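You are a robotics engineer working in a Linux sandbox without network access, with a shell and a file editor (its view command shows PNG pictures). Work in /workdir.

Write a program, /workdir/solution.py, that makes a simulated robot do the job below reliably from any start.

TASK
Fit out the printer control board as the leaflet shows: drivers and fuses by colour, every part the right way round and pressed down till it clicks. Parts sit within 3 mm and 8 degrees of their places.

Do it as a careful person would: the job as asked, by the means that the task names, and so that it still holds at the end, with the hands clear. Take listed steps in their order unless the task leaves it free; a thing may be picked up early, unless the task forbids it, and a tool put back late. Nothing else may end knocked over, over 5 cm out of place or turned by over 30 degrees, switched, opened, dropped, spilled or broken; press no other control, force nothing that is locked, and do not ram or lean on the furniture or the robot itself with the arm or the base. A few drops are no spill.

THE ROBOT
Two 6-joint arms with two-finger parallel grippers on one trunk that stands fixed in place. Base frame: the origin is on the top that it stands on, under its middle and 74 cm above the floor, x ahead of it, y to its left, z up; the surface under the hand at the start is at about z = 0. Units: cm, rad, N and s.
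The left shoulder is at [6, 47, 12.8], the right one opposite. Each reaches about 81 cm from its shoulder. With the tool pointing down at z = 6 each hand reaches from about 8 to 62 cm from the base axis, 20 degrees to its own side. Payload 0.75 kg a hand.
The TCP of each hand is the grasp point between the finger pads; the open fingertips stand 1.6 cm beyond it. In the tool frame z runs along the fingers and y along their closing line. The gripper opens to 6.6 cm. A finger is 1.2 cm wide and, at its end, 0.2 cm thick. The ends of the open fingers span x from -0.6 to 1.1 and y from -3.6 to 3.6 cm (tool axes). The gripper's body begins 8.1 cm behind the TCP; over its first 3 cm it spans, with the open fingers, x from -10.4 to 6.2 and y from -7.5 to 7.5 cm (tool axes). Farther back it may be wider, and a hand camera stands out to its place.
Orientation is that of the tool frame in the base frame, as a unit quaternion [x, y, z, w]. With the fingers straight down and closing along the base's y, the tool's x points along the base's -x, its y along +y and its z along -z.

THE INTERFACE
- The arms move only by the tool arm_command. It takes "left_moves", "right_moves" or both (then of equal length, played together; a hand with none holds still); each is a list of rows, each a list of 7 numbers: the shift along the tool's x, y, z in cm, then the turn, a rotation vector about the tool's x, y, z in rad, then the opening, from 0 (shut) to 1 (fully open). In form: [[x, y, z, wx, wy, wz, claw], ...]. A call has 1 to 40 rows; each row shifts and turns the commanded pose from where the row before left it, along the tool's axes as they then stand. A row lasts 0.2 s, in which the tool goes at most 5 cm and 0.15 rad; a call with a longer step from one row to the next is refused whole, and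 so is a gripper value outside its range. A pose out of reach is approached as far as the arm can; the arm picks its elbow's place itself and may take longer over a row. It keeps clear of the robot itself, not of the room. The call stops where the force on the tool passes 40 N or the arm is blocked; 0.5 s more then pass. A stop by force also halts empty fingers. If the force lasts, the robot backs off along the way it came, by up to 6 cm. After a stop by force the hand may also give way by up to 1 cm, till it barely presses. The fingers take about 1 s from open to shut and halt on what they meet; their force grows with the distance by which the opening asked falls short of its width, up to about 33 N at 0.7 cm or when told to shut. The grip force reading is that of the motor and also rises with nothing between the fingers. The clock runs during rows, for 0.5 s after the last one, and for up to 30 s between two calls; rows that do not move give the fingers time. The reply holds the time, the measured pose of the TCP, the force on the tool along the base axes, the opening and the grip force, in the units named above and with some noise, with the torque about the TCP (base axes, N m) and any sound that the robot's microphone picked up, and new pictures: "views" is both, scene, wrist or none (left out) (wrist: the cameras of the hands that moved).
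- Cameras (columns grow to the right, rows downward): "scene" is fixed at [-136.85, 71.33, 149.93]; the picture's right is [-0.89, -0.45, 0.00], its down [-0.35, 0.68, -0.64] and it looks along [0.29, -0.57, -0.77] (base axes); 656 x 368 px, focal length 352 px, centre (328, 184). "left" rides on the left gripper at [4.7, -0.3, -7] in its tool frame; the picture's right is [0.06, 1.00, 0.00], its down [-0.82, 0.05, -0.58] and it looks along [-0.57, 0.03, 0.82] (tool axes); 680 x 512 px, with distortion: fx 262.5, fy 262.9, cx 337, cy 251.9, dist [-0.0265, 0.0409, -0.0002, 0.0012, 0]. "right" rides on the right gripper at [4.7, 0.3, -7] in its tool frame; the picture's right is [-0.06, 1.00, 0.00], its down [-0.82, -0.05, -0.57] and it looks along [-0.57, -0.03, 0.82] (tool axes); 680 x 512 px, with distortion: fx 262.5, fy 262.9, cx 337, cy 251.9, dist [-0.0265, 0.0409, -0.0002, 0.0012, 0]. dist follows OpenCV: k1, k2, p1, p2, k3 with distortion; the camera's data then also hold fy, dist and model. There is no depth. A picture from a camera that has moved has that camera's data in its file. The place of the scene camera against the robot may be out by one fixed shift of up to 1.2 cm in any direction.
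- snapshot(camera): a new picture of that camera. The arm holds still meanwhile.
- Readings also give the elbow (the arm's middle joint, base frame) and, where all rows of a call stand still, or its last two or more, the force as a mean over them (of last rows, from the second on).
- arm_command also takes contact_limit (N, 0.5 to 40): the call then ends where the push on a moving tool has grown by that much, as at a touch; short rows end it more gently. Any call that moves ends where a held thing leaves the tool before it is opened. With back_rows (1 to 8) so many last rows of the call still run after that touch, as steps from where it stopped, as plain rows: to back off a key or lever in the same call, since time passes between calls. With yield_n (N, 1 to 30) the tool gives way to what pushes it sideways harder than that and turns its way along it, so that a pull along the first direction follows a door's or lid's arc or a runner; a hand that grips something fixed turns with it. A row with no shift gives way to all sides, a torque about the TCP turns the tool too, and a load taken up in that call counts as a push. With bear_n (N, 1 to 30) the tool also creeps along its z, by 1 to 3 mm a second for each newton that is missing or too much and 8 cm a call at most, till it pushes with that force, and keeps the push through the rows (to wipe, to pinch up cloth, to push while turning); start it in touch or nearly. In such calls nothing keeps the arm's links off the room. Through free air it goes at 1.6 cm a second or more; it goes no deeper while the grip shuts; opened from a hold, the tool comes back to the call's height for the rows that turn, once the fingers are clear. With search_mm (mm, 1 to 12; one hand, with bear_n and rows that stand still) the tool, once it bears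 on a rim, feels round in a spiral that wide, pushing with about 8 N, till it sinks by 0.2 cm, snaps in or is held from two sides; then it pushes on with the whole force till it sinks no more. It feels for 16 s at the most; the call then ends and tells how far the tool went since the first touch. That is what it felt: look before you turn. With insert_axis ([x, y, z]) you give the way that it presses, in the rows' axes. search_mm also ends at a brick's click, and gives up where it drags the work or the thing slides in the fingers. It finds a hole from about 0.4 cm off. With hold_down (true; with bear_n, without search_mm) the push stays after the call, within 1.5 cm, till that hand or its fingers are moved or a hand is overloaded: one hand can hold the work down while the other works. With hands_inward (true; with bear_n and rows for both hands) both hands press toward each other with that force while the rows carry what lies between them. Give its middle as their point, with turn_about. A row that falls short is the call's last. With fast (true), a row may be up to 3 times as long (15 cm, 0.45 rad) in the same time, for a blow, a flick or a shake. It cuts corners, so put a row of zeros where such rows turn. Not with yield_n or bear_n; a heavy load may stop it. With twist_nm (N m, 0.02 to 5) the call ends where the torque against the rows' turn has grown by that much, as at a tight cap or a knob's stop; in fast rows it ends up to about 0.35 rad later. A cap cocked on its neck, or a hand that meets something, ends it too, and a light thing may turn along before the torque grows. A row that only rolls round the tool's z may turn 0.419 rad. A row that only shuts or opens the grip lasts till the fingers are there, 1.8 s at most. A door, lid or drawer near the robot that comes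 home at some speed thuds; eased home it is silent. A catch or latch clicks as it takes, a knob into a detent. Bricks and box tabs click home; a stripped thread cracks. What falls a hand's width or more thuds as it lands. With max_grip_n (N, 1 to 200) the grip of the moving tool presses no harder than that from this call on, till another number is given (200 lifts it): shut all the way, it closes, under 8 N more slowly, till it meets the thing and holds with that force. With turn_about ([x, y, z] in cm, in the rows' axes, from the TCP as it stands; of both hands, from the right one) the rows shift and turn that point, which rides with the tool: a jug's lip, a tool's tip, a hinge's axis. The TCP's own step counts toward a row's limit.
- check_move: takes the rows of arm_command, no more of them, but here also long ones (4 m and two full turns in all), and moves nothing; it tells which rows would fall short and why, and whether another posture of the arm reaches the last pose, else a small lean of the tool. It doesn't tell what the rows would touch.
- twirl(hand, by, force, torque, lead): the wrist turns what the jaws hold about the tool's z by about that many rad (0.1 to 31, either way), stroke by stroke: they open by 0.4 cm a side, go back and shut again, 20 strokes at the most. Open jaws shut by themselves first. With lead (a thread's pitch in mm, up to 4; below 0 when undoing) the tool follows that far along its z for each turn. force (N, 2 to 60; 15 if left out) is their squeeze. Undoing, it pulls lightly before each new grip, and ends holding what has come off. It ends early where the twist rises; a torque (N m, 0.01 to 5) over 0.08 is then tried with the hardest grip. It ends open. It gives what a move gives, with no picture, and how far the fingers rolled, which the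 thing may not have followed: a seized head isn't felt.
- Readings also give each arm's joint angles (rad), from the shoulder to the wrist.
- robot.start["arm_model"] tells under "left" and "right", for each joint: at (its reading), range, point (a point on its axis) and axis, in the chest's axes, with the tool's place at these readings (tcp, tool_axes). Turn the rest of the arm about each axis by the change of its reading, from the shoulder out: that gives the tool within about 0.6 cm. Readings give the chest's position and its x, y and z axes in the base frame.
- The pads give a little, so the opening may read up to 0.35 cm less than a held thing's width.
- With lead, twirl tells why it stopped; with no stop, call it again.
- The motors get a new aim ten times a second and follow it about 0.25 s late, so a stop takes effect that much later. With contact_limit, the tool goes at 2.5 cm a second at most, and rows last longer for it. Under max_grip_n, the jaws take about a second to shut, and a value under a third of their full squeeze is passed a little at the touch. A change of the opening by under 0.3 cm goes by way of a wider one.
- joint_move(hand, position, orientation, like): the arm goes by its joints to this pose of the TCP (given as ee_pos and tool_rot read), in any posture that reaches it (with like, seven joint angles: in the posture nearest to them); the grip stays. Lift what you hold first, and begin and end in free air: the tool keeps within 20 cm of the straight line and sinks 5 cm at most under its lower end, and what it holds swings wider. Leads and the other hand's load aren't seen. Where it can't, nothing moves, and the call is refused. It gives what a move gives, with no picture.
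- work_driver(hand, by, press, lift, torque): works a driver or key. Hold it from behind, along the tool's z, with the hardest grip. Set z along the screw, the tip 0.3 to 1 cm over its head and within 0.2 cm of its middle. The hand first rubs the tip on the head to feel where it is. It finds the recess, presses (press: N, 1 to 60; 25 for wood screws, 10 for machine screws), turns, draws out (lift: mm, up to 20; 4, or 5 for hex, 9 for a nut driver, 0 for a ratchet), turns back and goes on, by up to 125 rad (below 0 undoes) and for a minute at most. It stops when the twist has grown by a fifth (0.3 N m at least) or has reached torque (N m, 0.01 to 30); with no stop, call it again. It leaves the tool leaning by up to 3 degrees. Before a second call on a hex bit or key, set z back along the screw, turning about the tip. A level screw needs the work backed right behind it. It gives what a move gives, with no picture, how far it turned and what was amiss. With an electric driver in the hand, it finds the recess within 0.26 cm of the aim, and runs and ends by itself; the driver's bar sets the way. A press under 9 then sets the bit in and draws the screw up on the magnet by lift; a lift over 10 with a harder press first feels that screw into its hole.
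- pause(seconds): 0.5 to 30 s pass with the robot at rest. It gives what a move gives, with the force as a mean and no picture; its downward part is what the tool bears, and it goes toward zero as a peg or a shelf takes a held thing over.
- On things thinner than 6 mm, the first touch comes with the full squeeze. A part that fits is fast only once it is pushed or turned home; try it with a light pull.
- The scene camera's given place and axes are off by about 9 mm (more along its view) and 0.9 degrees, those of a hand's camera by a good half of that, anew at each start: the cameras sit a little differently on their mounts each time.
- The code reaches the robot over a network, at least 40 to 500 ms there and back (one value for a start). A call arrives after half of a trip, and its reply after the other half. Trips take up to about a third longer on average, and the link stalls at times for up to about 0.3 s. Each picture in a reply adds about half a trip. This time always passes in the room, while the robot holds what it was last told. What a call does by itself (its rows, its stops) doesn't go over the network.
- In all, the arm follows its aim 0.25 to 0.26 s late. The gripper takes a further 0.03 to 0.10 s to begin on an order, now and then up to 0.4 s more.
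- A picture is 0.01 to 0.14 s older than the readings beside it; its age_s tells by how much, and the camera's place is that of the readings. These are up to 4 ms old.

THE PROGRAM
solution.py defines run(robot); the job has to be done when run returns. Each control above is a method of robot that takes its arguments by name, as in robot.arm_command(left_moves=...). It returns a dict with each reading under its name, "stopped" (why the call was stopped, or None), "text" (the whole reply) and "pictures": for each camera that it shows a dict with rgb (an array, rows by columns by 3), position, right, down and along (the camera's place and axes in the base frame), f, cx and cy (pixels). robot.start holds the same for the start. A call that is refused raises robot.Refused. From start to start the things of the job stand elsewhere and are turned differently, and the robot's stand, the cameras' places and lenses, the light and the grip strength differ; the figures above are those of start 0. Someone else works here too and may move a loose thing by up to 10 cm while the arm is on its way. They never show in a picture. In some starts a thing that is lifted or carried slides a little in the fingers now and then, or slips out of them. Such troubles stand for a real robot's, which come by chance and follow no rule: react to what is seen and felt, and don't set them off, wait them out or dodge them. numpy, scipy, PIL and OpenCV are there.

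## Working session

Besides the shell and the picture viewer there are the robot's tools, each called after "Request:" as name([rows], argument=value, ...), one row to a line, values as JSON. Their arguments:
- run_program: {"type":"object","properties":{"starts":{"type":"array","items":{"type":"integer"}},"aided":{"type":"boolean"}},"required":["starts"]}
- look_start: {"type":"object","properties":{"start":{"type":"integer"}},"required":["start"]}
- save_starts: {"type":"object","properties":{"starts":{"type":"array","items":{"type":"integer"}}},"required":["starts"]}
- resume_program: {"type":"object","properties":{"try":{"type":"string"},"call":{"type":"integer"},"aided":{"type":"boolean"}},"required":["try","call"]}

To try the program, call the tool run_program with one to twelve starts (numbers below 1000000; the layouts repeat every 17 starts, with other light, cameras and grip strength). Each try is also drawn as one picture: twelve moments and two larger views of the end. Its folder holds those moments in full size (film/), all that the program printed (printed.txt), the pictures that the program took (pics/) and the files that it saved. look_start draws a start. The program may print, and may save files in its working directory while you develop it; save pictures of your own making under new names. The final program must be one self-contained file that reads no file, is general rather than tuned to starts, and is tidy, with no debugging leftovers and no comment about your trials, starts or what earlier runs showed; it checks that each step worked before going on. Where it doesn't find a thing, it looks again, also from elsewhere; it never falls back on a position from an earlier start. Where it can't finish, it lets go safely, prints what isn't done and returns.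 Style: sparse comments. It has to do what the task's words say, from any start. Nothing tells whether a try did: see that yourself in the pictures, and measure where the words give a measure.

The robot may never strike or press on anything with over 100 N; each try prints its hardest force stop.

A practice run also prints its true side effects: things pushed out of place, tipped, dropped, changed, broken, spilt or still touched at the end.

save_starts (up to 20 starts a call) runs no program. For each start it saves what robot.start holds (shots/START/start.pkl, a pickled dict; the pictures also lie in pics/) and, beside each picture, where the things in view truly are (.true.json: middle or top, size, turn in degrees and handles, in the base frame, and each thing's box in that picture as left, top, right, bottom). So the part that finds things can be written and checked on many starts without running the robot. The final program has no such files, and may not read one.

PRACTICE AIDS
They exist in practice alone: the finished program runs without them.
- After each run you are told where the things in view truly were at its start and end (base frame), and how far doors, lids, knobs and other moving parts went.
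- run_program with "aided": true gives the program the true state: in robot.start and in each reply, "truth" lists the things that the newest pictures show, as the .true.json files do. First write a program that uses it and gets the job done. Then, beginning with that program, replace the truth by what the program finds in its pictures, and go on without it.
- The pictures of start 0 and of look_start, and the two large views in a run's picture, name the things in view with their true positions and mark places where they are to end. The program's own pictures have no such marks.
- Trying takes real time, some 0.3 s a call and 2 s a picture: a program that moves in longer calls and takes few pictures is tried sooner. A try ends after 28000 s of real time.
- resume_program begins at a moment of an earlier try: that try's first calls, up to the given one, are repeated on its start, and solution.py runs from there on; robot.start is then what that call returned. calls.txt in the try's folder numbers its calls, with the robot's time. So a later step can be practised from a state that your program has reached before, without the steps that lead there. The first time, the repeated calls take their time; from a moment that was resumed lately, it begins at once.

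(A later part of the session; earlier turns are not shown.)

View /workdir/tmp/v.png

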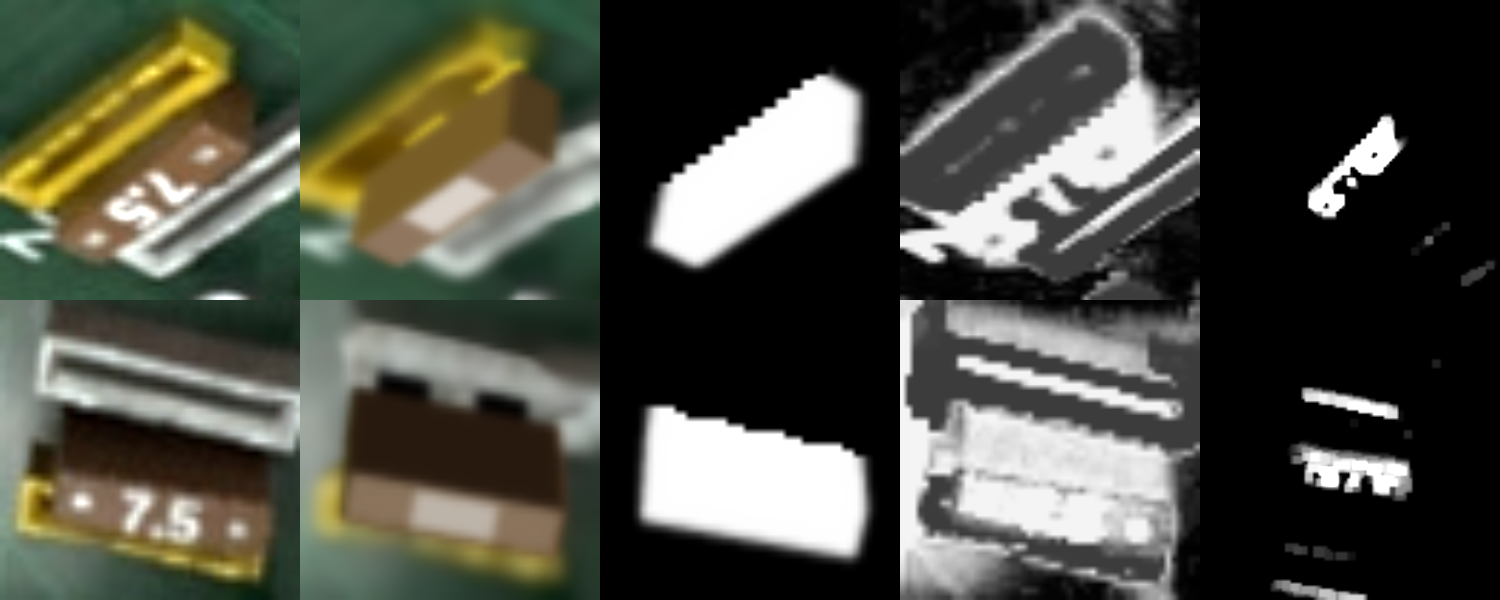

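```bash
cd /workdir; wc -l src/*; cat src/b_models.py
```

```text
   179 src/a_geom.py
   161 src/b_models.py
   206 src/c_fit.py
   286 src/d_arm.py
    91 src/e_board.py
    79 src/f_space.py
   285 src/g_scene.py
   172 src/h_plan.py
   280 src/i_bench.py
   334 src/j_job.py
  2073 total
from a_geom import *

# ---------------------------------------------------------------- colours, with the mat scaled to MAT

MAT = np.array([140, 160, 150], np.float32)
# hue and its range in degrees, least and most saturation, least and most brightness
COLOURS = {
    "pink": (342, 7, 0.2, 0.55, 70, 280), "red": (2, 5, 0.33, 1, 45, 270), "orange": (25, 5, 0.55, 1, 70, 280),
    "brown": (26, 6, 0.2, 0.8, 35, 170), "yellow": (51, 5, 0.45, 1, 55, 280), "green": (132, 5, 0.35, 0.8, 55, 230),
    "teal": (180, 5, 0.42, 0.85, 45, 220), "blue": (218, 7, 0.38, 1, 35, 230), "purple": (262, 9, 0.3, 0.75, 45, 220),
    "gold": (42, 10, 0.3, 0.9, 40, 260), "white": (0, 180, 0, 0.08, 75, 290), "metal": (0, 180, 0, 0.14, 45, 290),
    "black": (0, 180, 0, 0.2, 0, 75), "grey": (215, 30, 0.04, 0.22, 20, 135), "hole": (0, 180, 0, 1, 0, 70),
    "copper": (40, 25, 0, 0.8, 10, 150), "tin": (45, 60, 0, 0.1, 70, 290), "steel": (0, 180, 0, 0.15, 20, 330),
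    "mat": (152, 10, 0.1, 0.16, 100, 210), "tray": (211, 12, 0.08, 0.16, 65, 150), "lacquer": (148, 8, 0.1, 0.7, 40, 130),
    "mirror": (0, 180, 0, 1, 0, 290),
}


def nearest_shade(rgb, limits):
    """For rows of pixels, the nearest colours within the limits of a named colour."""
    hue, spread, pale, deep, dark, light = np.array(limits, np.float32).T
    h, s, v = cv2.split(cv2.cvtColor(np.maximum(rgb, 0.01, dtype=np.float32), cv2.COLOR_RGB2HSV))
    off = (h - hue + 180) % 360 - 180
    kept = np.clip(off, -spread, spread)
    saturation = np.clip(s * np.cos((off - kept) * DEG), pale, deep)
    value = np.clip(v * (2 - s) / (2 - saturation), dark, light)
    return cv2.cvtColor(cv2.merge([(hue + kept) % 360, saturation, value]), cv2.COLOR_HSV2RGB)


def likeness(rgb, colour):
    miss = ((rgb - nearest_shade(rgb, COLOURS[colour])) ** 2).sum(2)
    high, low = rgb.max(2), rgb.min(2)
    if COLOURS[colour][2] < 0.1:
        return np.exp(-miss / 72)
    return np.exp(-miss / (2 * (2.5 + 0.06 * (high - low)) ** 2)) * np.clip((high - low - 10) / 12, 0, 1)


# ---------------------------------------------------------------- the board (x right, y back, z from the table)

PCB = 1.5
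DRIVER_X = {"purple": -7.5, "red": -4.2, "yellow": -0.9, "pink": 2.4}
FUSE_X = {"brown": 0.6, "red": 3.1, "blue": 5.6}


def board_socket(x, y, w, d, height, paint, wall=0.18):
    return socket(x, y, w, d, PCB, PCB + height, paint, wall)


SOCKETS = {
    **{f"{colour} driver": Shape([board_socket(x + dx, 3.4, 0.478, 2.255, 0.6, paint, 0.13)
                                  for dx, paint in ((-0.635, "white"), (0.635, colour))])
       for colour, x in DRIVER_X.items()},
    **{f"{colour} fuse": Shape([board_socket(x, -3.8, 0.61, 1.945, 0.66, colour, 0.165)])
       for colour, x in FUSE_X.items()},
    "radio": Shape([board_socket(7.2, 3.6, 1.41, 0.86, 0.6, "yellow")]),
    "wide plug": Shape([board_socket(-7.2, -4, 3.29, 1.18, 0.81, "green")]),
    "narrow plug": Shape([board_socket(-2.8, -4, 1.77, 1.17, 0.81, "green")]),
    "relay": Shape([board_socket(8.4, -3.6, 1.3, 1.8, 0.72, "orange", 0.19)]),
    "stick": Shape([board_socket(-7.6, -0.2, 1.66, 0.87, 1.02, "metal", 0.16)]),
    "card": Shape([board_socket(7.0, 0, 2.88, 0.62, 1.2, "metal", 0.16)]),
}
CHIPS = [Shape([block(-1, -0.3, 1.6, 1.6, PCB, PCB + 0.09, "black")])] + [
    Shape([block(x + dx, -0.85, 0.63, 0.69, PCB, PCB + 0.19, "black") for dx in (0, 1)]) for x in (-4.88, 2.93)]
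CAPACITORS = Shape([block(x + 1.72, 4.5, 0.6, 0.6, PCB, PCB + 0.7, "mirror") for x in DRIVER_X.values()])
FITTINGS = [*SOCKETS.values(), *CHIPS, CAPACITORS]
PLATE = Shape([block(0, 0, 22, 14, 0, 0.7, "mirror"), block(0, 0, 20, 12.4, 0.7, PCB, "lacquer")])

# ---------------------------------------------------------------- the parts, upright on z = 0 with the board's axes


def driver(colour):
    pins = [block(x, y, 0.07, 0.07, 0, 0.59, "gold") for x in (-0.635, 0.635) for y in np.linspace(-0.89, 0.89, 8)]
    heads = [block(x, 0, 0.256, 2.03, 0.59, 0.855, paint + " head") for x, paint in ((-0.635, "white"), (0.635, colour))]
    card = block(0, 0, 1.54, 2.03, 0.855, 0.985, colour) + top_mark(-0.585, 0, 0.37, 2.03, 0.985, "white")
    return pins + heads + [card, block(0, 0, 0.57, 0.57, 0.985, 1.06, "black"),
                           block(0, -0.79, 0.22, 0.22, 0.985, 1.06, "metal")]


def heat_sink():
    fins = [block(0.3 * k, 0, 0.108, 1.36, 0.59, 1.6, "blue" if abs(k) == 3 else "blue fin") for k in range(-3, 4)]
    lips = [block(x, 0, 0.17, 1.36, 0, 0.3, "blue") for x in (-0.87, 0.87)]
    return fins + lips + [block(0, 0, 1.91, 1.36, 0.3, 0.59, "blue base"), top_mark(0, 0, 1.57, 1.36, 0, "mirror")]


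def radio():
    card = block(0, 0, 2.58, 1.57, 0.82, 0.97, "black") + top_mark(0.95, 0, 0.5, 1.3, 0.97, "copper")
    can = block(-0.37, 0, 1.69, 1.28, 0.97, 1.46, "mirror can") + top_mark(-0.37, 0, 1.69, 1.28, 1.46, "tin")
    return [block(0, 0, 1, 0.5, 0, 0.82, "mirror"), card, can]


def fuse(colour):
    body = rounded(0, 0, 0.48, 1.88, 0.63, 1.86, colour, 0.03) + top_mark(0, 0, 0.32, 0.7, 1.86, "mirror")
    return [body] + [block(0, y, 0.08, 0.47, 0, 0.63, "metal") for y in (-0.463, 0.463)]


def plug(poles):
    body = rounded(0, 0, 0.757 * poles, 1.29, 0.8, 2.27, "green", 0.03)
    for x in 0.765 * (np.arange(poles) - (poles - 1) / 2):
        body += top_mark(x, 0.143, 0.43, 0.49, 2.27, "hole") + front_mark(x, 1.52, 0.39, 0.39, -0.655, "metal")
    return [body, block(0, 0, 0.757 * poles - 0.24, 0.74, 0, 0.8, "green foot")]


def relay():
    blades = [block(x, y, 0.08, 0.36, 0, 0.72, "metal") for x in (-0.36, 0.36) for y in (-0.453, 0.453)]
    return blades + [rounded(0, 0, 1.54, 1.99, 0.72, 2.89, "orange", 0.04)]


def stick():
    body = rounded(0, 0, 1.66, 0.81, 1.27, 4.47, "teal", 0.08) + front_mark(0, 3.55, 0.83, 0.83, -0.405, "white")
    return [body, block(0, 0, 1.2, 0.45, 0, 1.27, "metal")]


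def card():
    head = block(0, 0, 2.36, 0.2, 1.2, 3.19, "black") + front_mark(0, 2.29, 2.06, 1.53, -0.1, "white")
    return [head, block(0, 0, 2.36, 0.2, 0, 1.2, "black foot")]


class Kind:
    """A sort of part; `depth` is how far it goes in, and a reversible one may go in either way round."""

    def __init__(self, name, solids, colour, depth, reversible=False):
        self.name, self.shape, self.colour, self.depth = name, Shape(solids), colour, depth
        self.telling = [colour] + {"radio": ["tin"], "card": ["white"]}.get(name, ["white"] * ("driver" in name))
        self.tint = 5 * (colour == "brown")
        self.good_fit = {"black": 0.6, "green": 1.6}.get(colour, 1.0)
        self.marked_in_front = name.split()[-1] in ("plug", "stick", "card")
        self.turns = [frame(R=rot(turn * Z)) for turn in (0, np.pi)[:1 + reversible]]
        lo, hi = max(self.shape.boxes, key=lambda box: norm(box[1] - box[0]))
        self.lookalikes = [frame((np.eye(3) - R) @ (lo + hi) / 2, R) for R in Rotation.create_group("O").as_matrix()
                           if abs(abs(R @ (hi - lo)) - (hi - lo)).max() < 0.5]

    def turn_between(self, A, B):
        return np.arccos(np.clip(max(((A @ turn)[:3, :3] * B[:3, :3]).sum() for turn in self.turns) / 2 - 0.5, -1, 1))


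KINDS = {kind.name: kind for kind in [
    *(Kind(f"{colour} driver", driver(colour), colour, 0.6) for colour in DRIVER_X),
    Kind("heat sink", heat_sink(), "blue", 0.3, True),
    Kind("radio", radio(), "black", 0.6),
    *(Kind(f"{colour} fuse", fuse(colour), colour, 0.65, True) for colour in FUSE_X),
    Kind("wide plug", plug(4), "green", 0.8),
    Kind("narrow plug", plug(2), "green", 0.8),
    Kind("relay", relay(), "orange", 0.72, True),
    Kind("stick", stick(), "teal", 1.1),
    Kind("card", card(), "black", 1.2),
]}


def holder(width, slots):
    return Shape([block(0, 0, width, 15.6, 0, 0.6, "tray")] + [socket(*slot, 0.6, 0.6 + h, "grey", 0.2) for *slot, h in slots])


HOLDERS = [
    holder(10.4, [(x + dx, y, 0.68, 2.4, 0.6) for x in (-2.4, 2.4) for dx in (-0.635, 0.635) for y in (-0.4, 5)]
           + [(2.8, -5.6, 1.8, 1, 1.1), (-2.6, -5.6, 2.95, 0.75, 1.2)]),
    holder(11.2, [(x, -5.8, 0.68, 2.05, 0.65) for x in (-3.7, 0, 3.7)]
           + [(-2.6, -0.2, 3.35, 1.25, 0.8), (3.4, -0.2, 1.85, 1.25, 0.8), (-2.8, 5.2, 1.45, 0.95, 0.6),
              (3, 5.2, 1.35, 1.85, 0.72)]),
]
SLOTS = {"driver": [frame((x, y, 0.6)) for x in (-2.4, 2.4) for y in (-0.4, 5)], "stick": [frame((2.8, -5.6, 0.6))],
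         "card": [frame((-2.6, -5.6, 0.6))]}
```

```bash
cd /workdir; cat src/g_scene.py
```

```text
from f_space import *

# ---------------------------------------------------------------- recognising a part

SPAN = 1.3
SUPPORTS = np.array([0, 0.65, PCB, PCB + 0.7])
YAWS = np.arange(0, 360, 20) * DEG
UPS = sorted((np.array(up) / norm(up) for up in itertools.product((0, 1, -1), repeat=3) if any(up)), key=np.count_nonzero)


def surprise(difference, tint=0):
    """How unlikely a difference of colours is; `tint` gives more weight to what is not one of brightness."""
    squares = (1 + tint) * (difference ** 2).sum(-1) - tint * difference.sum(-1) ** 2 / 3
    return np.log1p(np.minimum(squares, 3000) / 120)


class Crop(View):
    """The piece of a picture round a point, with the colour and the depth of what is known to lie there."""

    def __init__(self, view, point, radius, resolution, space):
        spot = carry(inv(view.camera), point)
        pixels = view.focal[0] / max(spot[2], 1)
        scale, half = min(1, resolution / pixels), int(min(radius * pixels * norm(view.rays(view.project(spot))), 250))
        corner = view.project(spot).astype(int) - half
        rgb, clear = (view.patch(image, *corner, *corner + 2 * half) for image in (view.rgb, view.clear))
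        self.width = self.height = max(int(2 * half * scale), 1)
        scale, size = self.width / (2 * half), (self.width, self.height)
        self.rgb, self.clear = (cv2.resize(image, size, interpolation=cv2.INTER_AREA) for image in (rgb, clear))
        self.focal, self.centre = view.focal * scale, (view.centre - corner + 0.5) * scale - 0.5
        self.camera, self.blur, self.pixels = view.camera, max(view.blur * scale, 0.55), pixels * scale
        rays = self.rays((np.indices((56, 56))[::-1].reshape(2, -1).T + 0.5) * self.width / 56 - 0.5)
        self.known, depth = (each.reshape(56, 56) for each in space.cast(self.camera[:3, 3], rays @ self.camera[:3, :3].T))
        self.depth = cv2.resize(np.where(self.known == "mat", np.inf, depth), size, interpolation=cv2.INTER_NEAREST_EXACT)


class Patch(Crop):
    """A crop that tells how much better a part's colours explain each pixel than the known things do."""

    def __init__(self, view, kind, point, resolution, space):
        super().__init__(view, point, norm(kind.shape.size) / 2 + SPAN, resolution, space)
        size, self.tint = self.clear.shape, kind.tint
        self.strange = surprise(self.rgb + 255)
        for colour in np.unique(self.known):
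            mask = (self.known == colour).astype(np.uint8)
            inner, outer = (cv2.resize(each, size) > 0 for each in (mask, grow(mask, 2)))
            miss = self.miss("steel" if colour == "mirror" else colour) + 0.8
            if colour in ("mat", "tray", "lacquer") and self.clear[inner].any():
                ground = nearest_shade(np.median(self.rgb[inner & (self.clear > 0)], 0)[None, None], COLOURS[colour])[0, 0]
                light = np.clip(self.rgb @ ground / (ground @ ground), 0.62, 1.15)
                miss = surprise(self.rgb - light[..., None] * ground, self.tint)
            self.strange[outer] = np.minimum(self.strange, miss)[outer]
        self.gains = {colour: self.clear * (self.strange - 0.3 - self.miss(colour)) for colour in set(kind.shape.colours)}
        self.gains["mirror"] = 0 * self.strange
        own = kind.telling if kind.colour == "black" else [kind.colour]
        likely = np.maximum(np.max([self.gains[colour] for colour in own], 0) - 0.5, 0)
        self.agreeing = {colour: self.miss(colour) < np.clip(self.strange - 0.6, 0.7, 1.6) for colour in kind.telling}
        self.likely = cv2.morphologyEx(likely, cv2.MORPH_OPEN, np.ones((2 * int(0.5 + self.blur) + 1,) * 2))
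        self.foreign, self.halo = 1 - np.minimum(likely / 1.5, 1), 0.5 if kind.colour == "black" else 0.9

    def miss(self, colour):
        return surprise(self.rgb - nearest_shade(self.rgb, COLOURS[colour]), self.tint)

    def scores(self, shape, T, places):
        """How well a shape's colours fit, turned as in T, with its middle at each of some places."""
        T = inv(self.camera) @ T
        middle, pixels = self.project(carry(T, shape.middle)), self.project(carry(T, shape.corners))
        window = np.r_[pixels.min(0), pixels.max(0) + 2].astype(int)
        groups, total = shape.group[shape.draw(self, T, window, 2)], 0 * self.strange
        for colour, gain in self.gains.items():
            mask = np.array([0] + [c == colour != "mirror" for c in shape.colours], np.float32)[groups]
            if mask.sum() > 12:
                mask = cv2.resize(mask, None, fx=0.5, fy=0.5, interpolation=cv2.INTER_AREA)
                total = total + cv2.filter2D(gain, -1, mask, anchor=np.rint(middle - window[:2]).astype(int).tolist(),
                                             borderType=cv2.BORDER_CONSTANT)
        return map_coordinates(total, self.project(carry(inv(self.camera), places)).T[::-1], order=1) * self.worth(T)

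    def worth(self, T):
        """The area that a pixel stands for."""
        return T[2, 3] ** 3 / norm(T[:3, 3]) / self.focal.prod()


def merit(match):
    """For a drawn part: how much better it explains its pixels than the known things do, its area, how much of its
    telling colours shows, how much of them should, and how rough the match is."""
    (x0, y0, x1, y1), view, colours = match.window, match.view, np.array(match.shape.colours)
    near, cover = (match.pixels[0] + y0, match.pixels[1] + x0), match.cover[match.pixels][:, 1:]
    allowed = nearest_shade(match.paints[None], [COLOURS[colour] for colour in colours])[0]
    miss = surprise(match.residual + cover @ (match.paints - allowed), view.tint)
    # Metal mirrors any colour, so it only has to stand out from what lies behind it.
    backdrops = [match.behind[match.pixels], *match.paints[(colours != "metal") & (cover.max(0) > 0.9)]]
    contrast = np.min([surprise(view.rgb[near] - backdrop) for backdrop in backdrops], 0)
    glint = np.maximum(view.strange[near], contrast) + 0.7 * np.minimum(contrast, 1.5) - 1.9
    metal = np.clip(4 * cover @ (colours == "metal") - 0.5, 0, 1)
    plain = np.minimum(cover @ np.where(colours == "mirror", 0.45, 3), 1) * (1 - metal)
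    beyond = np.ones_like(view.clear)
    beyond[y0:y1, x0:x1] = match.cover[..., 0] > 0.9
    beside = beyond & (cv2.distanceTransform(beyond, cv2.DIST_L2, 3) < view.halo * view.pixels)
    score = plain @ (view.strange[near] - miss) + metal @ glint - (view.likely * beside).sum()
    agreeing = np.concatenate([mask[near][cover @ (colours == colour) > 0.85] for colour, mask in view.agreeing.items()])
    return np.array([score, cover.sum(), agreeing.sum(), agreeing.size, plain @ miss]) * view.worth(match.T)


def judge(patches, kind, T, matches=None):
    matches = matches or [Match(patch, kind.shape, inv(patch.camera) @ T) for patch in patches]
    score, area, agreeing, telling, rough = sum((merit(match) for match in matches if match.seen > 0.2), np.zeros(5))
    return SimpleNamespace(kind=kind, pose=T, middle=carry(T, kind.shape.middle), score=score / len(patches),
                           fit=score / (area + 0.5), agreement=agreeing / (telling + 0.1), rough=rough / (area + 0.1))


def resting(shape, T):
    """The pose flat on the nearest support that T stands for, or None if T is clearly tilted."""
    up = max(UPS[:6], key=lambda up: T[2, :3] @ up)
    if T[2, :3] @ up < np.cos(8 * DEG):
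        return None
    R = rot(np.cross(T[:3, :3] @ up, Z)) @ T[:3, :3]
    T = frame(carry(T, shape.middle) - R @ shape.middle, R)
    drops = np.array([0, 0.6, 0.78, PCB]) - carry(T, shape.corners)[:, 2].min()
    return raised(T, min(drops, key=abs) * (abs(drops).min() < 0.25))


def lying(up, yaw):
    """The turn that brings a direction of a part to the top."""
    return rot(yaw * Z) @ rot(np.arccos(up[2]) * X) @ rot(np.arctan2(*up[:2]) * Z)


def guesses(patches, kind, point, turns):
    """For each turn the best pose on a coarse grid round a point, the likeliest first."""
    shape, steps, options = kind.shape, np.arange(-SPAN, SPAN, 0.12), []
    grid = np.array(list(itertools.product(point[0] + steps, point[1] + steps, SUPPORTS)))
    for R in turns:
        places = grid - ((shape.vertices - shape.middle) @ R[2]).min() * Z
        scores = sum(patch.scores(shape, frame(point - R @ shape.middle, R), places) for patch in patches)
        options.append((scores.max() * (1 if abs(R[2]).max() > 0.99 else 0.93),
                        frame(places[scores.argmax()] - R @ shape.middle, R)))
    return [T for _, T in sorted(options, key=lambda option: -option[0])]


def distinct(kind, poses, count):
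    kept = []
    for T in poses:
        if len(kept) < count and all(kind.turn_between(T, other) > 0.6 for other in kept):
            kept.append(T)
    return kept


def adjust(patches, kind, T, doubt, guess=None, **options):
    T, _, matches = refine([(patch, kind.shape) for patch in patches], T, inv(doubt), guess, **options)
    return judge(patches, kind, T, matches)


def recognise(views, kind, point, space, close, slots, hints=()):
    """The pose near a point in which a part explains some pictures best."""
    def fitted(T, shifts=(0.4, 0.4, 0.25), turns=0.3, rounds=7):
        doubt = doubt_about(carry(T, kind.shape.middle), T, np.eye(3), shifts, turns)
        return adjust(patches, kind, T, doubt, rounds=rounds, slack=0.08 if close else 0.15)

    def expected(found):
        return any(kind.turn_between(found.pose, T) < 0.25 and norm((found.pose - T)[:3, 3]) < 0.6 for T in slots)

    def worth(found):
        lowest = carry(found.pose, kind.shape.vertices)[:, 2].min()
        odd = 0.04 * (resting(kind.shape, found.pose) is None) + 0.5 * max(-0.25 - lowest, lowest - 3, 0)
        return found.score - odd * abs(found.score) + 0.7 * expected(found)

    def ranked(found):
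        return sorted(found, key=worth, reverse=True)

    patches = [Patch(view, kind, point, 11, space) for view in views]
    turns = [lying(up, yaw) for up in UPS[:26 if close else 18 if kind.name == "radio" else 6] for yaw in YAWS
             if len(kind.turns) == 1 or (*up[:2], yaw < 3) > (0, 0, False)]
    starts = distinct(kind, guesses(patches, kind, point, turns), 8 if close else 3)
    found = ranked([*map(fitted, starts), *(fitted(T, turns=0.05) for T in (*slots, *hints))])
    if not close:
        return found[0]
    others = ranked(judge(patches, kind, found[0].pose @ turn) for turn in kind.lookalikes)
    found = ranked([*found, *map(fitted, distinct(kind, [each.pose for each in others], 7))])
    patches = [Patch(view, kind, found[0].middle, 40, space) for view in views]
    found = ranked(fitted(T, rounds=10) for T in distinct(kind, [each.pose for each in found], 3))
    found = ranked([*found, *(fitted(found[0].pose @ frame(R=rot(turn * Z))) for turn in (0, np.pi))])
    flat = resting(kind.shape, found[0].pose)
    best = found[0] if flat is None else fitted(flat, (0.4, 0.4, 0.06), (0.008, 0.008, 0.2))
    rivals = [worth(each) for each in found if kind.turn_between(each.pose, best.pose) > 0.4]
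    best.lead = worth(found[0]) - max(rivals, default=0)
    best.belief = min(best.fit / kind.good_fit, 1.5) + best.agreement + 0.5 * min(best.lead, 1) + 0.8 * expected(best)
    return best


# ---------------------------------------------------------------- the table from above

CELL = 0.25
GRID = np.dstack(np.meshgrid(np.arange(-6, 64, CELL), np.arange(-58, 42, CELL)))


def cell_of(points):
    return (points[..., :2] - GRID[0, 0]) / CELL


def tinted(rgb, red, blue, dark, light):
    tint = np.log((rgb[..., ::2] + 1) / (rgb[..., 1:2] + 1))
    return (abs(tint - (red, blue)) < 0.065).all(2) & (dark < rgb[..., 1]) & (rgb[..., 1] < light)


class Chart:
    """Pictures laid over each other at some height, the nearer ones counting more."""

    def __init__(self, views, height):
        self.layers = []
        for view in views:
            points = carry(inv(view.camera), np.dstack([GRID, np.zeros(GRID.shape[:2]) + height]))
            pixels = view.project(points).astype(np.float32)
            weight = cv2.remap(view.clear, pixels, None, cv2.INTER_NEAREST) * (points[..., 2] > 1)
            self.layers.append((cv2.remap(smooth(view.rgb, 0.7), pixels, None, cv2.INTER_LINEAR),
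                                (weight * (view.camera[2, 3] / norm(points, axis=2)) ** 4).astype(np.float32)))
        self.weight = sum(weight for _, weight in self.layers)

    def share(self, test, *values):
        return sum(test(rgb, *values) * weight for rgb, weight in self.layers) / (self.weight + 0.01)

    def holders(self):
        """The poses of the grey trays that show in full, by their number."""
        grey = (smooth(self.share(tinted, -0.04, 0.08, 30, 140), 1) > 0.45).astype(np.uint8)
        found, light = {}, self.share(lambda rgb: np.minimum(rgb[..., 1], 110))
        for contour in cv2.findContours(grey, cv2.RETR_EXTERNAL, cv2.CHAIN_APPROX_NONE)[0]:
            middle, size, angle = cv2.minAreaRect(contour)
            if abs(min(size) * CELL - 10.8) < 1.5 and abs(max(size) * CELL - 15.6) < 1.5:
                def misses(x):
                    local = (GRID[0, 0] + contour[:, 0] * CELL - x[:2]) @ rot(x[2] * Z)[:2, :2]
                    return (abs(local) - x[3:] / 2).max(1)

                yaw = ((angle + 90 * (size[0] > size[1])) % 180 - 180) * DEG
                x = least_squares(misses, [*GRID[0, 0] + np.multiply(middle, CELL), yaw, 10.8, 15.6], loss="cauchy", f_scale=0.15).x
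                poses = [(number, on_table(*x[:2], x[2] + turn)) for number in (0, 1) for turn in (0, np.pi)]
                found.update([min(poses, key=lambda pose: light[footprint(HOLDERS[pose[0]].placed(pose[1])[1:], 0)].mean())])
        return found

    def leaflets(self):
        """Boxes for the white sheets that lean back behind the work."""
        white = smooth(self.share(tinted, 0, 0, 110, 400), 1) > 0.5
        count, labels = cv2.connectedComponents((white & (GRID[..., 0] > 40)).astype(np.uint8))
        boxes = []
        for mask in (labels == label for label in range(1, count)):
            if mask.sum() * CELL ** 2 > 30:
                front = GRID[mask.any(1), mask[mask.any(1)].argmax(1)]
                slope, offset = siegelslopes(front[:, 0], front[:, 1])
                ends = front[abs(front[:, 0] - slope * front[:, 1] - offset) < 0.8, 1] * np.hypot(1, slope)
                T = on_table(offset, 0, -np.arctan(slope)) @ frame(R=rot(27 * DEG * Y))
                boxes.append((T, (0, ends.min() - 0.5, 0), (14, ends.max() + 0.5, 31), "mirror"))
        return boxes

    def clutter(self, known):
        """Boxes for whatever else lies on the mat."""
        other = (self.share(tinted, -0.133, -0.064, 70, 215) < 0.35) & (self.weight > 0.05) & ~footprint(known, 1)
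        other = cv2.morphologyEx(other.astype(np.uint8), cv2.MORPH_OPEN, np.ones((3, 3), np.uint8))
        rectangles = map(cv2.minAreaRect, cv2.findContours(other, cv2.RETR_EXTERNAL, cv2.CHAIN_APPROX_SIMPLE)[0])
        return [(on_table(*GRID[0, 0] + np.multiply(middle, CELL), angle * DEG), (-w * CELL / 2, -d * CELL / 2, 0),
                 (w * CELL / 2, d * CELL / 2, 2.6), "mat") for middle, (w, d), angle in rectangles if w * d * CELL ** 2 < 200]

    def spots(self, colour, known, allowed):
        """The middles of small patches of a colour that no known thing accounts for, the clearest first."""
        if colour == "black":
            share = self.share(tinted, 0, -0.03, 75, 400) + self.share(lambda rgb: rgb.max(2) < 55)
        else:
            share = self.share(likeness, colour)
        twins = ("mirror", "white", "grey", "black") if colour == "black" else (colour,)
        share = share * ~footprint([box for box in known if box[3] in twins and box[2][2] > 1], 0.25)
        strength = smooth(share, 0.5 / CELL) - 1.4 * smooth(share, 1.5 / CELL)
        peaks = (strength == grow(strength, 4)) & (strength > 0.025) & allowed
        return [np.r_[spot, 1.3] for spot in GRID[peaks][np.argsort(-strength[peaks])]]


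def footprint(boxes, margin):
    mask = np.zeros(GRID.shape[:2], np.uint8)
    for T, lo, hi, _ in boxes:
        corners = cell_of(carry(T, lo + CORNERS * np.subtract(hi, lo)))
        cv2.fillConvexPoly(mask, cv2.convexHull(np.rint(corners).astype(np.int32)), 1)
    return grow(mask, int(margin / CELL)) > 0


def best_views(views, point, count):
    """The nearest pictures that show what lies round a point."""
    def shows(view):
        points = carry(inv(view.camera), point + 1.8 * (CORNERS - 0.5))
        return points[:, 2].min() > 3 and map_coordinates(view.clear, view.project(points).T[::-1], order=0).all()

    return sorted(filter(shows, views), key=lambda view: norm(view.camera[:3, 3] - point))[:count]
```

```bash
cd /workdir; cat src/i_bench.py
```

```text
from h_plan import *

# ---------------------------------------------------------------- what is known of the bench, and looking at it

TABLE = (np.eye(4), (-50, -99, -5), (99, 99, 0), "mat")
ROBOT = [(np.eye(4), (-9, -5.5, 0), (5.5, 5.5, 40), "mat")] + [
    (on_table(6, y, yaw * DEG), (-radius, -0.42 * radius, 0), (radius, 0.42 * radius, top), "black")
    for y in (-47, 47) for radius, top in ((7.5, 18), (10.5, 2)) for yaw in (0, 45, 90, 135)]
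SURE = 1.9
LOOKOUTS = {"left": [(37, 28), (37, 17), (37, 6), (17, 6), (17, 17), (19, 26)],
            "right": [(37, -42), (37, -31), (37, -20), (37, -9), (16, -9), (14, -20), (16, -29), (24, -41)]}
# Close looks: how the hand leans, and where the top of the part is in the hand's frame.
STANCES = [(-15, (0.5, 0, 2.2)), (0, (-1.5, 0, 2.4)), (0, (0.5, 0, 4.5)), (18, (-0.5, 0, 3)), (-30, (0.5, 0, 4)),
           (35, (0, 0, 4))]


class Trouble(Exception):
    """A step that did not work."""


class Part:
    def __init__(self, name, kind, seat, base=None):
        self.name, self.kind, self.seat, self.base = name, kind, seat, base
        self.pose = self.held = None
        self.seen = self.fitted = self.clicked = self.pressed = self.cleared = False
        self.grip = self.searches = self.offers = 0
        self.failed, self.leads, self.not_at, self.trouble = [], [], [], "not reached"

    @property
    def middle(self):
        return carry(self.pose, self.kind.shape.middle)

    def doubt(self, lead):
        return -lead.promise * 0.6 ** sum(norm((lead.middle - point)[:2]) < 1.5 for point in self.not_at)

    def mistaken_for(self, other):
        """Whether this part has only been guessed at, in the place that is now taken to be another's."""
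        placed = isinstance(other, Part) and self.pose is not None and other.pose is not None
        return placed and not self.seen and norm((self.middle - other.middle)[:2]) < 1.5

    def box(self):
        margin = 0.15 * (self.held is not None)
        return self.pose, self.kind.shape.lo - margin, self.kind.shape.hi + margin, self.kind.colour


def parts_in_order():
    """The leaflet's steps."""
    def plugged(name):
        return Part(name, KINDS[name], frame((*SOCKETS[name].middle[:2], PCB)))

    drivers = [plugged(f"{colour} driver") for colour in DRIVER_X]
    sinks = [Part(f"heat sink of the {each.name}", KINDS["heat sink"], raised(each.seat, 0.76), each) for each in drivers]
    others = ["radio", *(f"{colour} fuse" for colour in FUSE_X), "wide plug", "narrow plug", "relay", "stick", "card"]
    return [*drivers, *sinks, *map(plugged, others)]


class Bench:
    def __init__(self, robot):
        self.arms = [Arm(robot, side) for side in ("left", "right")]
        self.board, self.parts = Board(self.arms), parts_in_order()
        self.holders, self.leaflets, self.clutter, self.lookouts = {}, [], [], []
        self.working = None

    def boxes(self, *without):
        boxes = [TABLE, *ROBOT, *self.leaflets, *self.clutter]
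        if self.board.place is not None:
            boxes += [box for shape in (PLATE, *FITTINGS) if shape not in without for box in shape.placed(self.board.pose)]
        boxes += [box for number, pose in self.holders.items() if number not in without for box in HOLDERS[number].placed(pose)]
        return boxes + [part.box() for part in self.parts
                        if part.pose is not None and part not in without and not any(map(part.mistaken_for, without))]

    def space(self, *without):
        return Space(self.boxes(*without))

    def free_spots(self, part):
        """Places on the mat near the board with much room round them."""
        room = cv2.distanceTransform((~footprint(self.boxes(part)[1:], 0)).astype(np.uint8), cv2.DIST_L2, 5) * CELL
        worth, spots = np.minimum(room, 4) - 0.06 * norm((GRID - (30, 0)) * (1, 2), axis=2), []
        for _ in range(3):
            spots.append(np.r_[GRID.reshape(-1, 2)[worth.argmax()], 0])
            worth[norm(GRID - spots[-1][:2], axis=2) < 10] = -9
        return spots

    @staticmethod
    def parked(arm):
        return arm.reach(frame((27, 36 * arm.sign, 20), facing(-60 * arm.sign * DEG)))

    def go(self, arm, joints, opening=None, views="none"):
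        """Moves an arm through free air, the other one out of the way."""
        if joints is None:
            raise Trouble("out of reach")
        if self.working not in (None, arm):
            self.go(self.working, self.parked(self.working), OPEN)
        self.working, opening = arm, arm.opening if opening is None else opening
        space = self.space(*(part for part in self.parts if part.held is not None))
        if stopped := arm.follow(route(arm, joints, space, opening), opening, views):
            raise Trouble(stopped)

    def look(self, arm, joints):
        self.go(arm, joints, OPEN, views="wrist")
        return arm.view()

    def get_bearings(self):
        """Looks over the whole bench with both hands, and calibrates the arms on the board."""
        views, near = [], []
        for arm in self.arms:
            arm.jump(self.parked(arm))
        for arm in self.arms:
            own = [self.look(arm, arm.reach(frame((x, y, 15.5), facing(-90 * arm.sign * DEG)))) for x, y in LOOKOUTS[arm.side]]
            arm.learn_camera(own)
            views += own
            own = [view for view in own if abs(view.camera[1, 3]) < 26]
            self.board.locate(own)
            for yaw, lean, roll in np.array([(-90, -25, 0), (-10, 0, 15), (-160, -10, -15)]) * DEG:
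                R = facing(yaw * arm.sign, lean) @ rot(roll * arm.sign * X)
                joints = arm.reach(frame(self.board.pose[:3, 3] + (0, 3 * arm.sign, 2) - R @ (2.5, 0, 8), R))
                if joints is not None:
                    own.append(self.look(arm, joints))
                    views.append(own[-1])
            near += own
        fitting = self.board.measure(near)
        say("board", self.board.place * (1, 1, 57.3), fitting)  # DEV
        note("calib", place=self.board.place, arms={a.side: dict(errors=a.errors, gain=a.gain, blur=a.blur, mount=a.mount) for a in self.arms})  # DEV
        if fitting < 3:
            raise Trouble("the board was not found")
        for view in views:
            view.camera = view.arm.camera(view.joints)
            self.lookouts.append((view.arm, view.joints))
        return views

    def candidates(self, views, kinds, allowed=True):
        """What might be a part of some kinds in some pictures, each with its promise."""
        trays = [HOLDERS[number].placed(pose)[0] for number, pose in self.holders.items()]
        chart = Chart(views, 1 + 1.3 * footprint(PLATE.placed(self.board.pose), 0) + 0.6 * footprint(trays, 0))
        allowed = allowed & ~footprint(ROBOT + self.leaflets, 1) & (abs(GRID - (28, -6)) < (29, 43)).all(2)
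        bulky = Space(ROBOT + [box for box in self.clutter if min(box[2][:2]) > 1.75])
        known, space, found = self.boxes(), self.space(), []
        for kind in kinds:
            for point in chart.spots(kind.colour, known, allowed)[:12]:
                if best := best_views(views, point, 3):
                    lead = recognise(best, kind, point, space, False, self.slots(kind, point))
                    lead.promise = max(lead.score + 2, 0.1) * (0.4 if bulky.distances(point[None]).min() < 1.5 else 1)
                    if lead.fit < 0.2:
                        lead.pose, lead.middle = frame(point - 0.7 * Z), point
                    found.append(lead)
        return found

    def take_stock(self, views):
        """Finds the holders, the leaflet, the loose parts and what else lies about."""
        loose = [part for part in self.parts if not part.fitted]
        for part in loose:
            part.pose, part.seen = None, False
        chart = Chart(views, 0.6)
        self.holders, self.leaflets, self.clutter = self.holders | chart.holders(), chart.leaflets(), []
        self.clutter = chart.clutter(self.boxes()[1:])
        found = self.candidates(views, dict.fromkeys(part.kind for part in loose))
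        for part in loose:
            part.leads = [lead for lead in found if lead.kind is part.kind]
            if part.kind.name == "card" and 0 in self.holders and not part.not_at:
                part.pose = self.holders[0] @ SLOTS["card"][0]
        for part, lead in sorted(((part, lead) for part in loose for lead in part.leads), key=lambda pair: Part.doubt(*pair)):
            free = all(other.pose is None or norm((other.middle - lead.middle)[:2]) > 1.5 for other in loose)
            if part.pose is None and lead.fit > 0.2 and free:
                part.pose, part.leads = lead.pose, [other for other in part.leads if other is not lead]
        self.clutter = []
        self.clutter = chart.clutter(self.boxes()[1:])
        note("stock", views=[v.index for v in views], boxes=self.boxes())  # DEV

    def slots(self, kind, point):
        """The poses near a point in which a part would stand in the holder or in the board."""
        poses = [self.board.pose @ part.seat for part in self.parts if part.kind is kind and not part.fitted]
        poses += [self.holders[0] @ slot for slot in SLOTS.get(kind.name.split()[-1], ()) if 0 in self.holders]
        return [T for T in poses if norm((T[:3, 3] - point)[:2]) < 2]

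    def viewpoint(self, part, views):
        """An arm and its joints for a close, free look at a part from another side than before."""
        point = part.middle
        top = np.r_[point[:2], max(carry(part.pose, part.kind.shape.corners)[:, 2].max(), 1.2)]
        others, space, options = self.space(part), self.space(), []
        sides = [(view.camera[:2, 3] - point[:2]) / (view.camera[2, 3] - point[2]) for view in views]
        for arm, yaw, (rank, (lean, spot)) in itertools.product(self.arms, range(0, 360, 20), enumerate(STANCES)):
            R = facing(yaw * DEG, lean * DEG)
            hand = frame(top - R @ spot, R)
            joints = arm.reach(hand, 0.05)
            if joints is not None and all(view.arm is arm for view in views):
                eye = arm.camera(joints)[:3, 3]
                alike = sum(np.exp(-(norm((eye - point)[:2] / (eye - point)[2] - side) / 0.55) ** 2) for side in sides)
                travel = 0.15 * abs(joints - arm.joints).max() + 0.5 * (arm is not self.working) - 0.05 * arm.sign * point[1]
                from_behind = part.kind.marked_in_front * part.pose[:3, 1] @ (eye - point) / norm(eye - point)
                options.append((0.15 * rank + 4 * alike + travel + 1.5 * from_behind, arm, joints, hand, eye))
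        best = (np.inf, None, None)
        for cost, arm, joints, hand, eye in sorted(options, key=lambda option: option[0]):
            if cost < best[0] and space.room(hand, hand_balls(OPEN)) > 0.9:
                hidden = others.cast(eye, ring(*point[:2], 1.6, 1.6, (point[2] + top[2]) / 2) - eye)[1] < 0.97
                best = min(best, (cost + 3 * hidden.mean(), arm, joints), key=lambda option: option[0])
        return best[1:]

    def place_holders(self, views, point):
        """Corrects the poses of the holders near a point by their slots."""
        for number, pose in self.holders.items():
            if Space(HOLDERS[number].placed(pose)).distances(point[None]).min() < 3:
                space, T = self.space(number), pose
                prior = inv(doubt_about(pose[:3, 3], pose, np.eye(3), (0.4, 0.4, 0.02), (0.001, 0.001, 0.04)))
                for resolution in (4, 10):
                    slots = [slot for slot in map(Shape, zip(HOLDERS[number].solids[1:]))]
                    pairs = [(Crop(view, carry(T, slot.middle), 3, resolution, space), slot)
                             for slot in slots for view in best_views(views, carry(T, slot.middle), 2)]
                    T = refine(pairs, T, prior, pose, slack=0.05)[0]
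                say("holder", number, gap(T, pose)[[0, 1, 5]] * (10, 10, 57), quiet=True)  # DEV
                self.holders[number] = on_table(*T[:2, 3], heading(T))

    def examine(self, part):
        """Takes close looks at where a part is thought to be, till they leave no doubt; gives what they show."""
        kind, views = part.kind, [self.look(*self.viewpoint(part, []))]
        while len(views) < 4:
            views.append(self.look(*self.viewpoint(part, views)))
            if len(views) == 2:
                self.place_holders(views, part.middle)
            for _ in range(2):
                point = part.middle
                found = recognise(views, kind, point, self.space(part), True, self.slots(kind, point), [part.pose])
                report("exam", part, found, views, point=point, boxes=self.boxes(part), hints=[part.pose, *self.slots(kind, point)])  # DEV
                if found.belief < 0.6 * SURE:
                    return found
                part.pose = found.pose
                if norm((found.middle - point)[:2]) < 0.9:
                    break
            if found.belief > SURE and found.lead > 0.5:
                break
        return found

    def follow_leads(self, part, count):
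        """Examines a part's pose and its likeliest leads, and keeps the best; less is asked after each vain search."""
        leads = sorted(part.leads, key=part.doubt)
        poses, part.leads = [part.pose] * (part.pose is not None) + [lead.pose for lead in leads[:count]], leads[count:]
        best = SimpleNamespace(belief=max(SURE - 0.15 * part.searches, 1.5), pose=None)
        for part.pose in poses:
            point, found = part.middle, self.examine(part)
            best = max(best, found, key=lambda each: each.belief)
            if best.belief > SURE:
                break
            part.not_at.append(point)
        part.pose, part.seen = best.pose, best.pose is not None
        if part.seen:
            self.clutter = [box for box in self.clutter if Space([box]).distances(part.middle[None]).min() > 0.3]
            for other in self.parts:
                other.pose = None if other.mistaken_for(part) else other.pose
        return part.seen

    def find(self, part):
        """Makes sure of a part's pose: where it was, else near by, else anywhere."""
        if part.pose is not None:
            last = part.middle
            if self.follow_leads(part, 0 if part.seen else min(sum(lead.promise > 3 for lead in part.leads), 2)):
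                return
            nearest = sorted(self.lookouts, key=lambda at: norm(carry(at[0].hand(at[1]), 15 * Z - 2 * X) - last))[:4]
            views = [self.look(*at) for at in sorted(nearest, key=lambda at: at[0] is not self.working)]
            part.leads += self.candidates(views, [part.kind], norm(GRID - last[:2], axis=2) < 15)
        if not self.follow_leads(part, 5):
            part.searches += 1
            self.take_stock([self.look(*at) for at in self.lookouts])
            raise Trouble("not found")

    def board_in(self, view):
        """The board's pose as one picture shows it."""
        pose, pairs = self.board.pose, []
        for owner, shape in self.board.features.items():
            point = carry(pose, shape.middle)
            if norm(point - view.camera[:3, 3]) < 22 and view.window(carry(inv(view.camera) @ pose, shape.corners), 0):
                pairs.append((Crop(view, point, norm(shape.size) / 2 + 0.8, 40, self.space(owner)), shape))
        doubt = doubt_about(view.arm.hand(view.joints)[:3, 3], pose, np.eye(3), 0.15, 0.006)
        return refine(pairs, refine(pairs, pose, inv(doubt), rounds=4, soften=1.5)[0], inv(doubt), pose, slack=0.025)[0]

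    def track(self, part, view, pivot, axes, shifts, turns, offsets=((0, 0, 0),)):
        """Fits a part in one picture, near where it is thought to be."""
        patches, found = [Patch(view, part.kind, part.middle, 40, self.space(part))], []
        doubt = doubt_about(pivot, part.pose, axes, shifts, turns)
        for T in (frame(axes @ offset) @ part.pose for offset in offsets):
            found.append(adjust(patches, part.kind, adjust(patches, part.kind, T, doubt, soften=1.5).pose, doubt, T))
        return max(found, key=lambda each: each.score)
```

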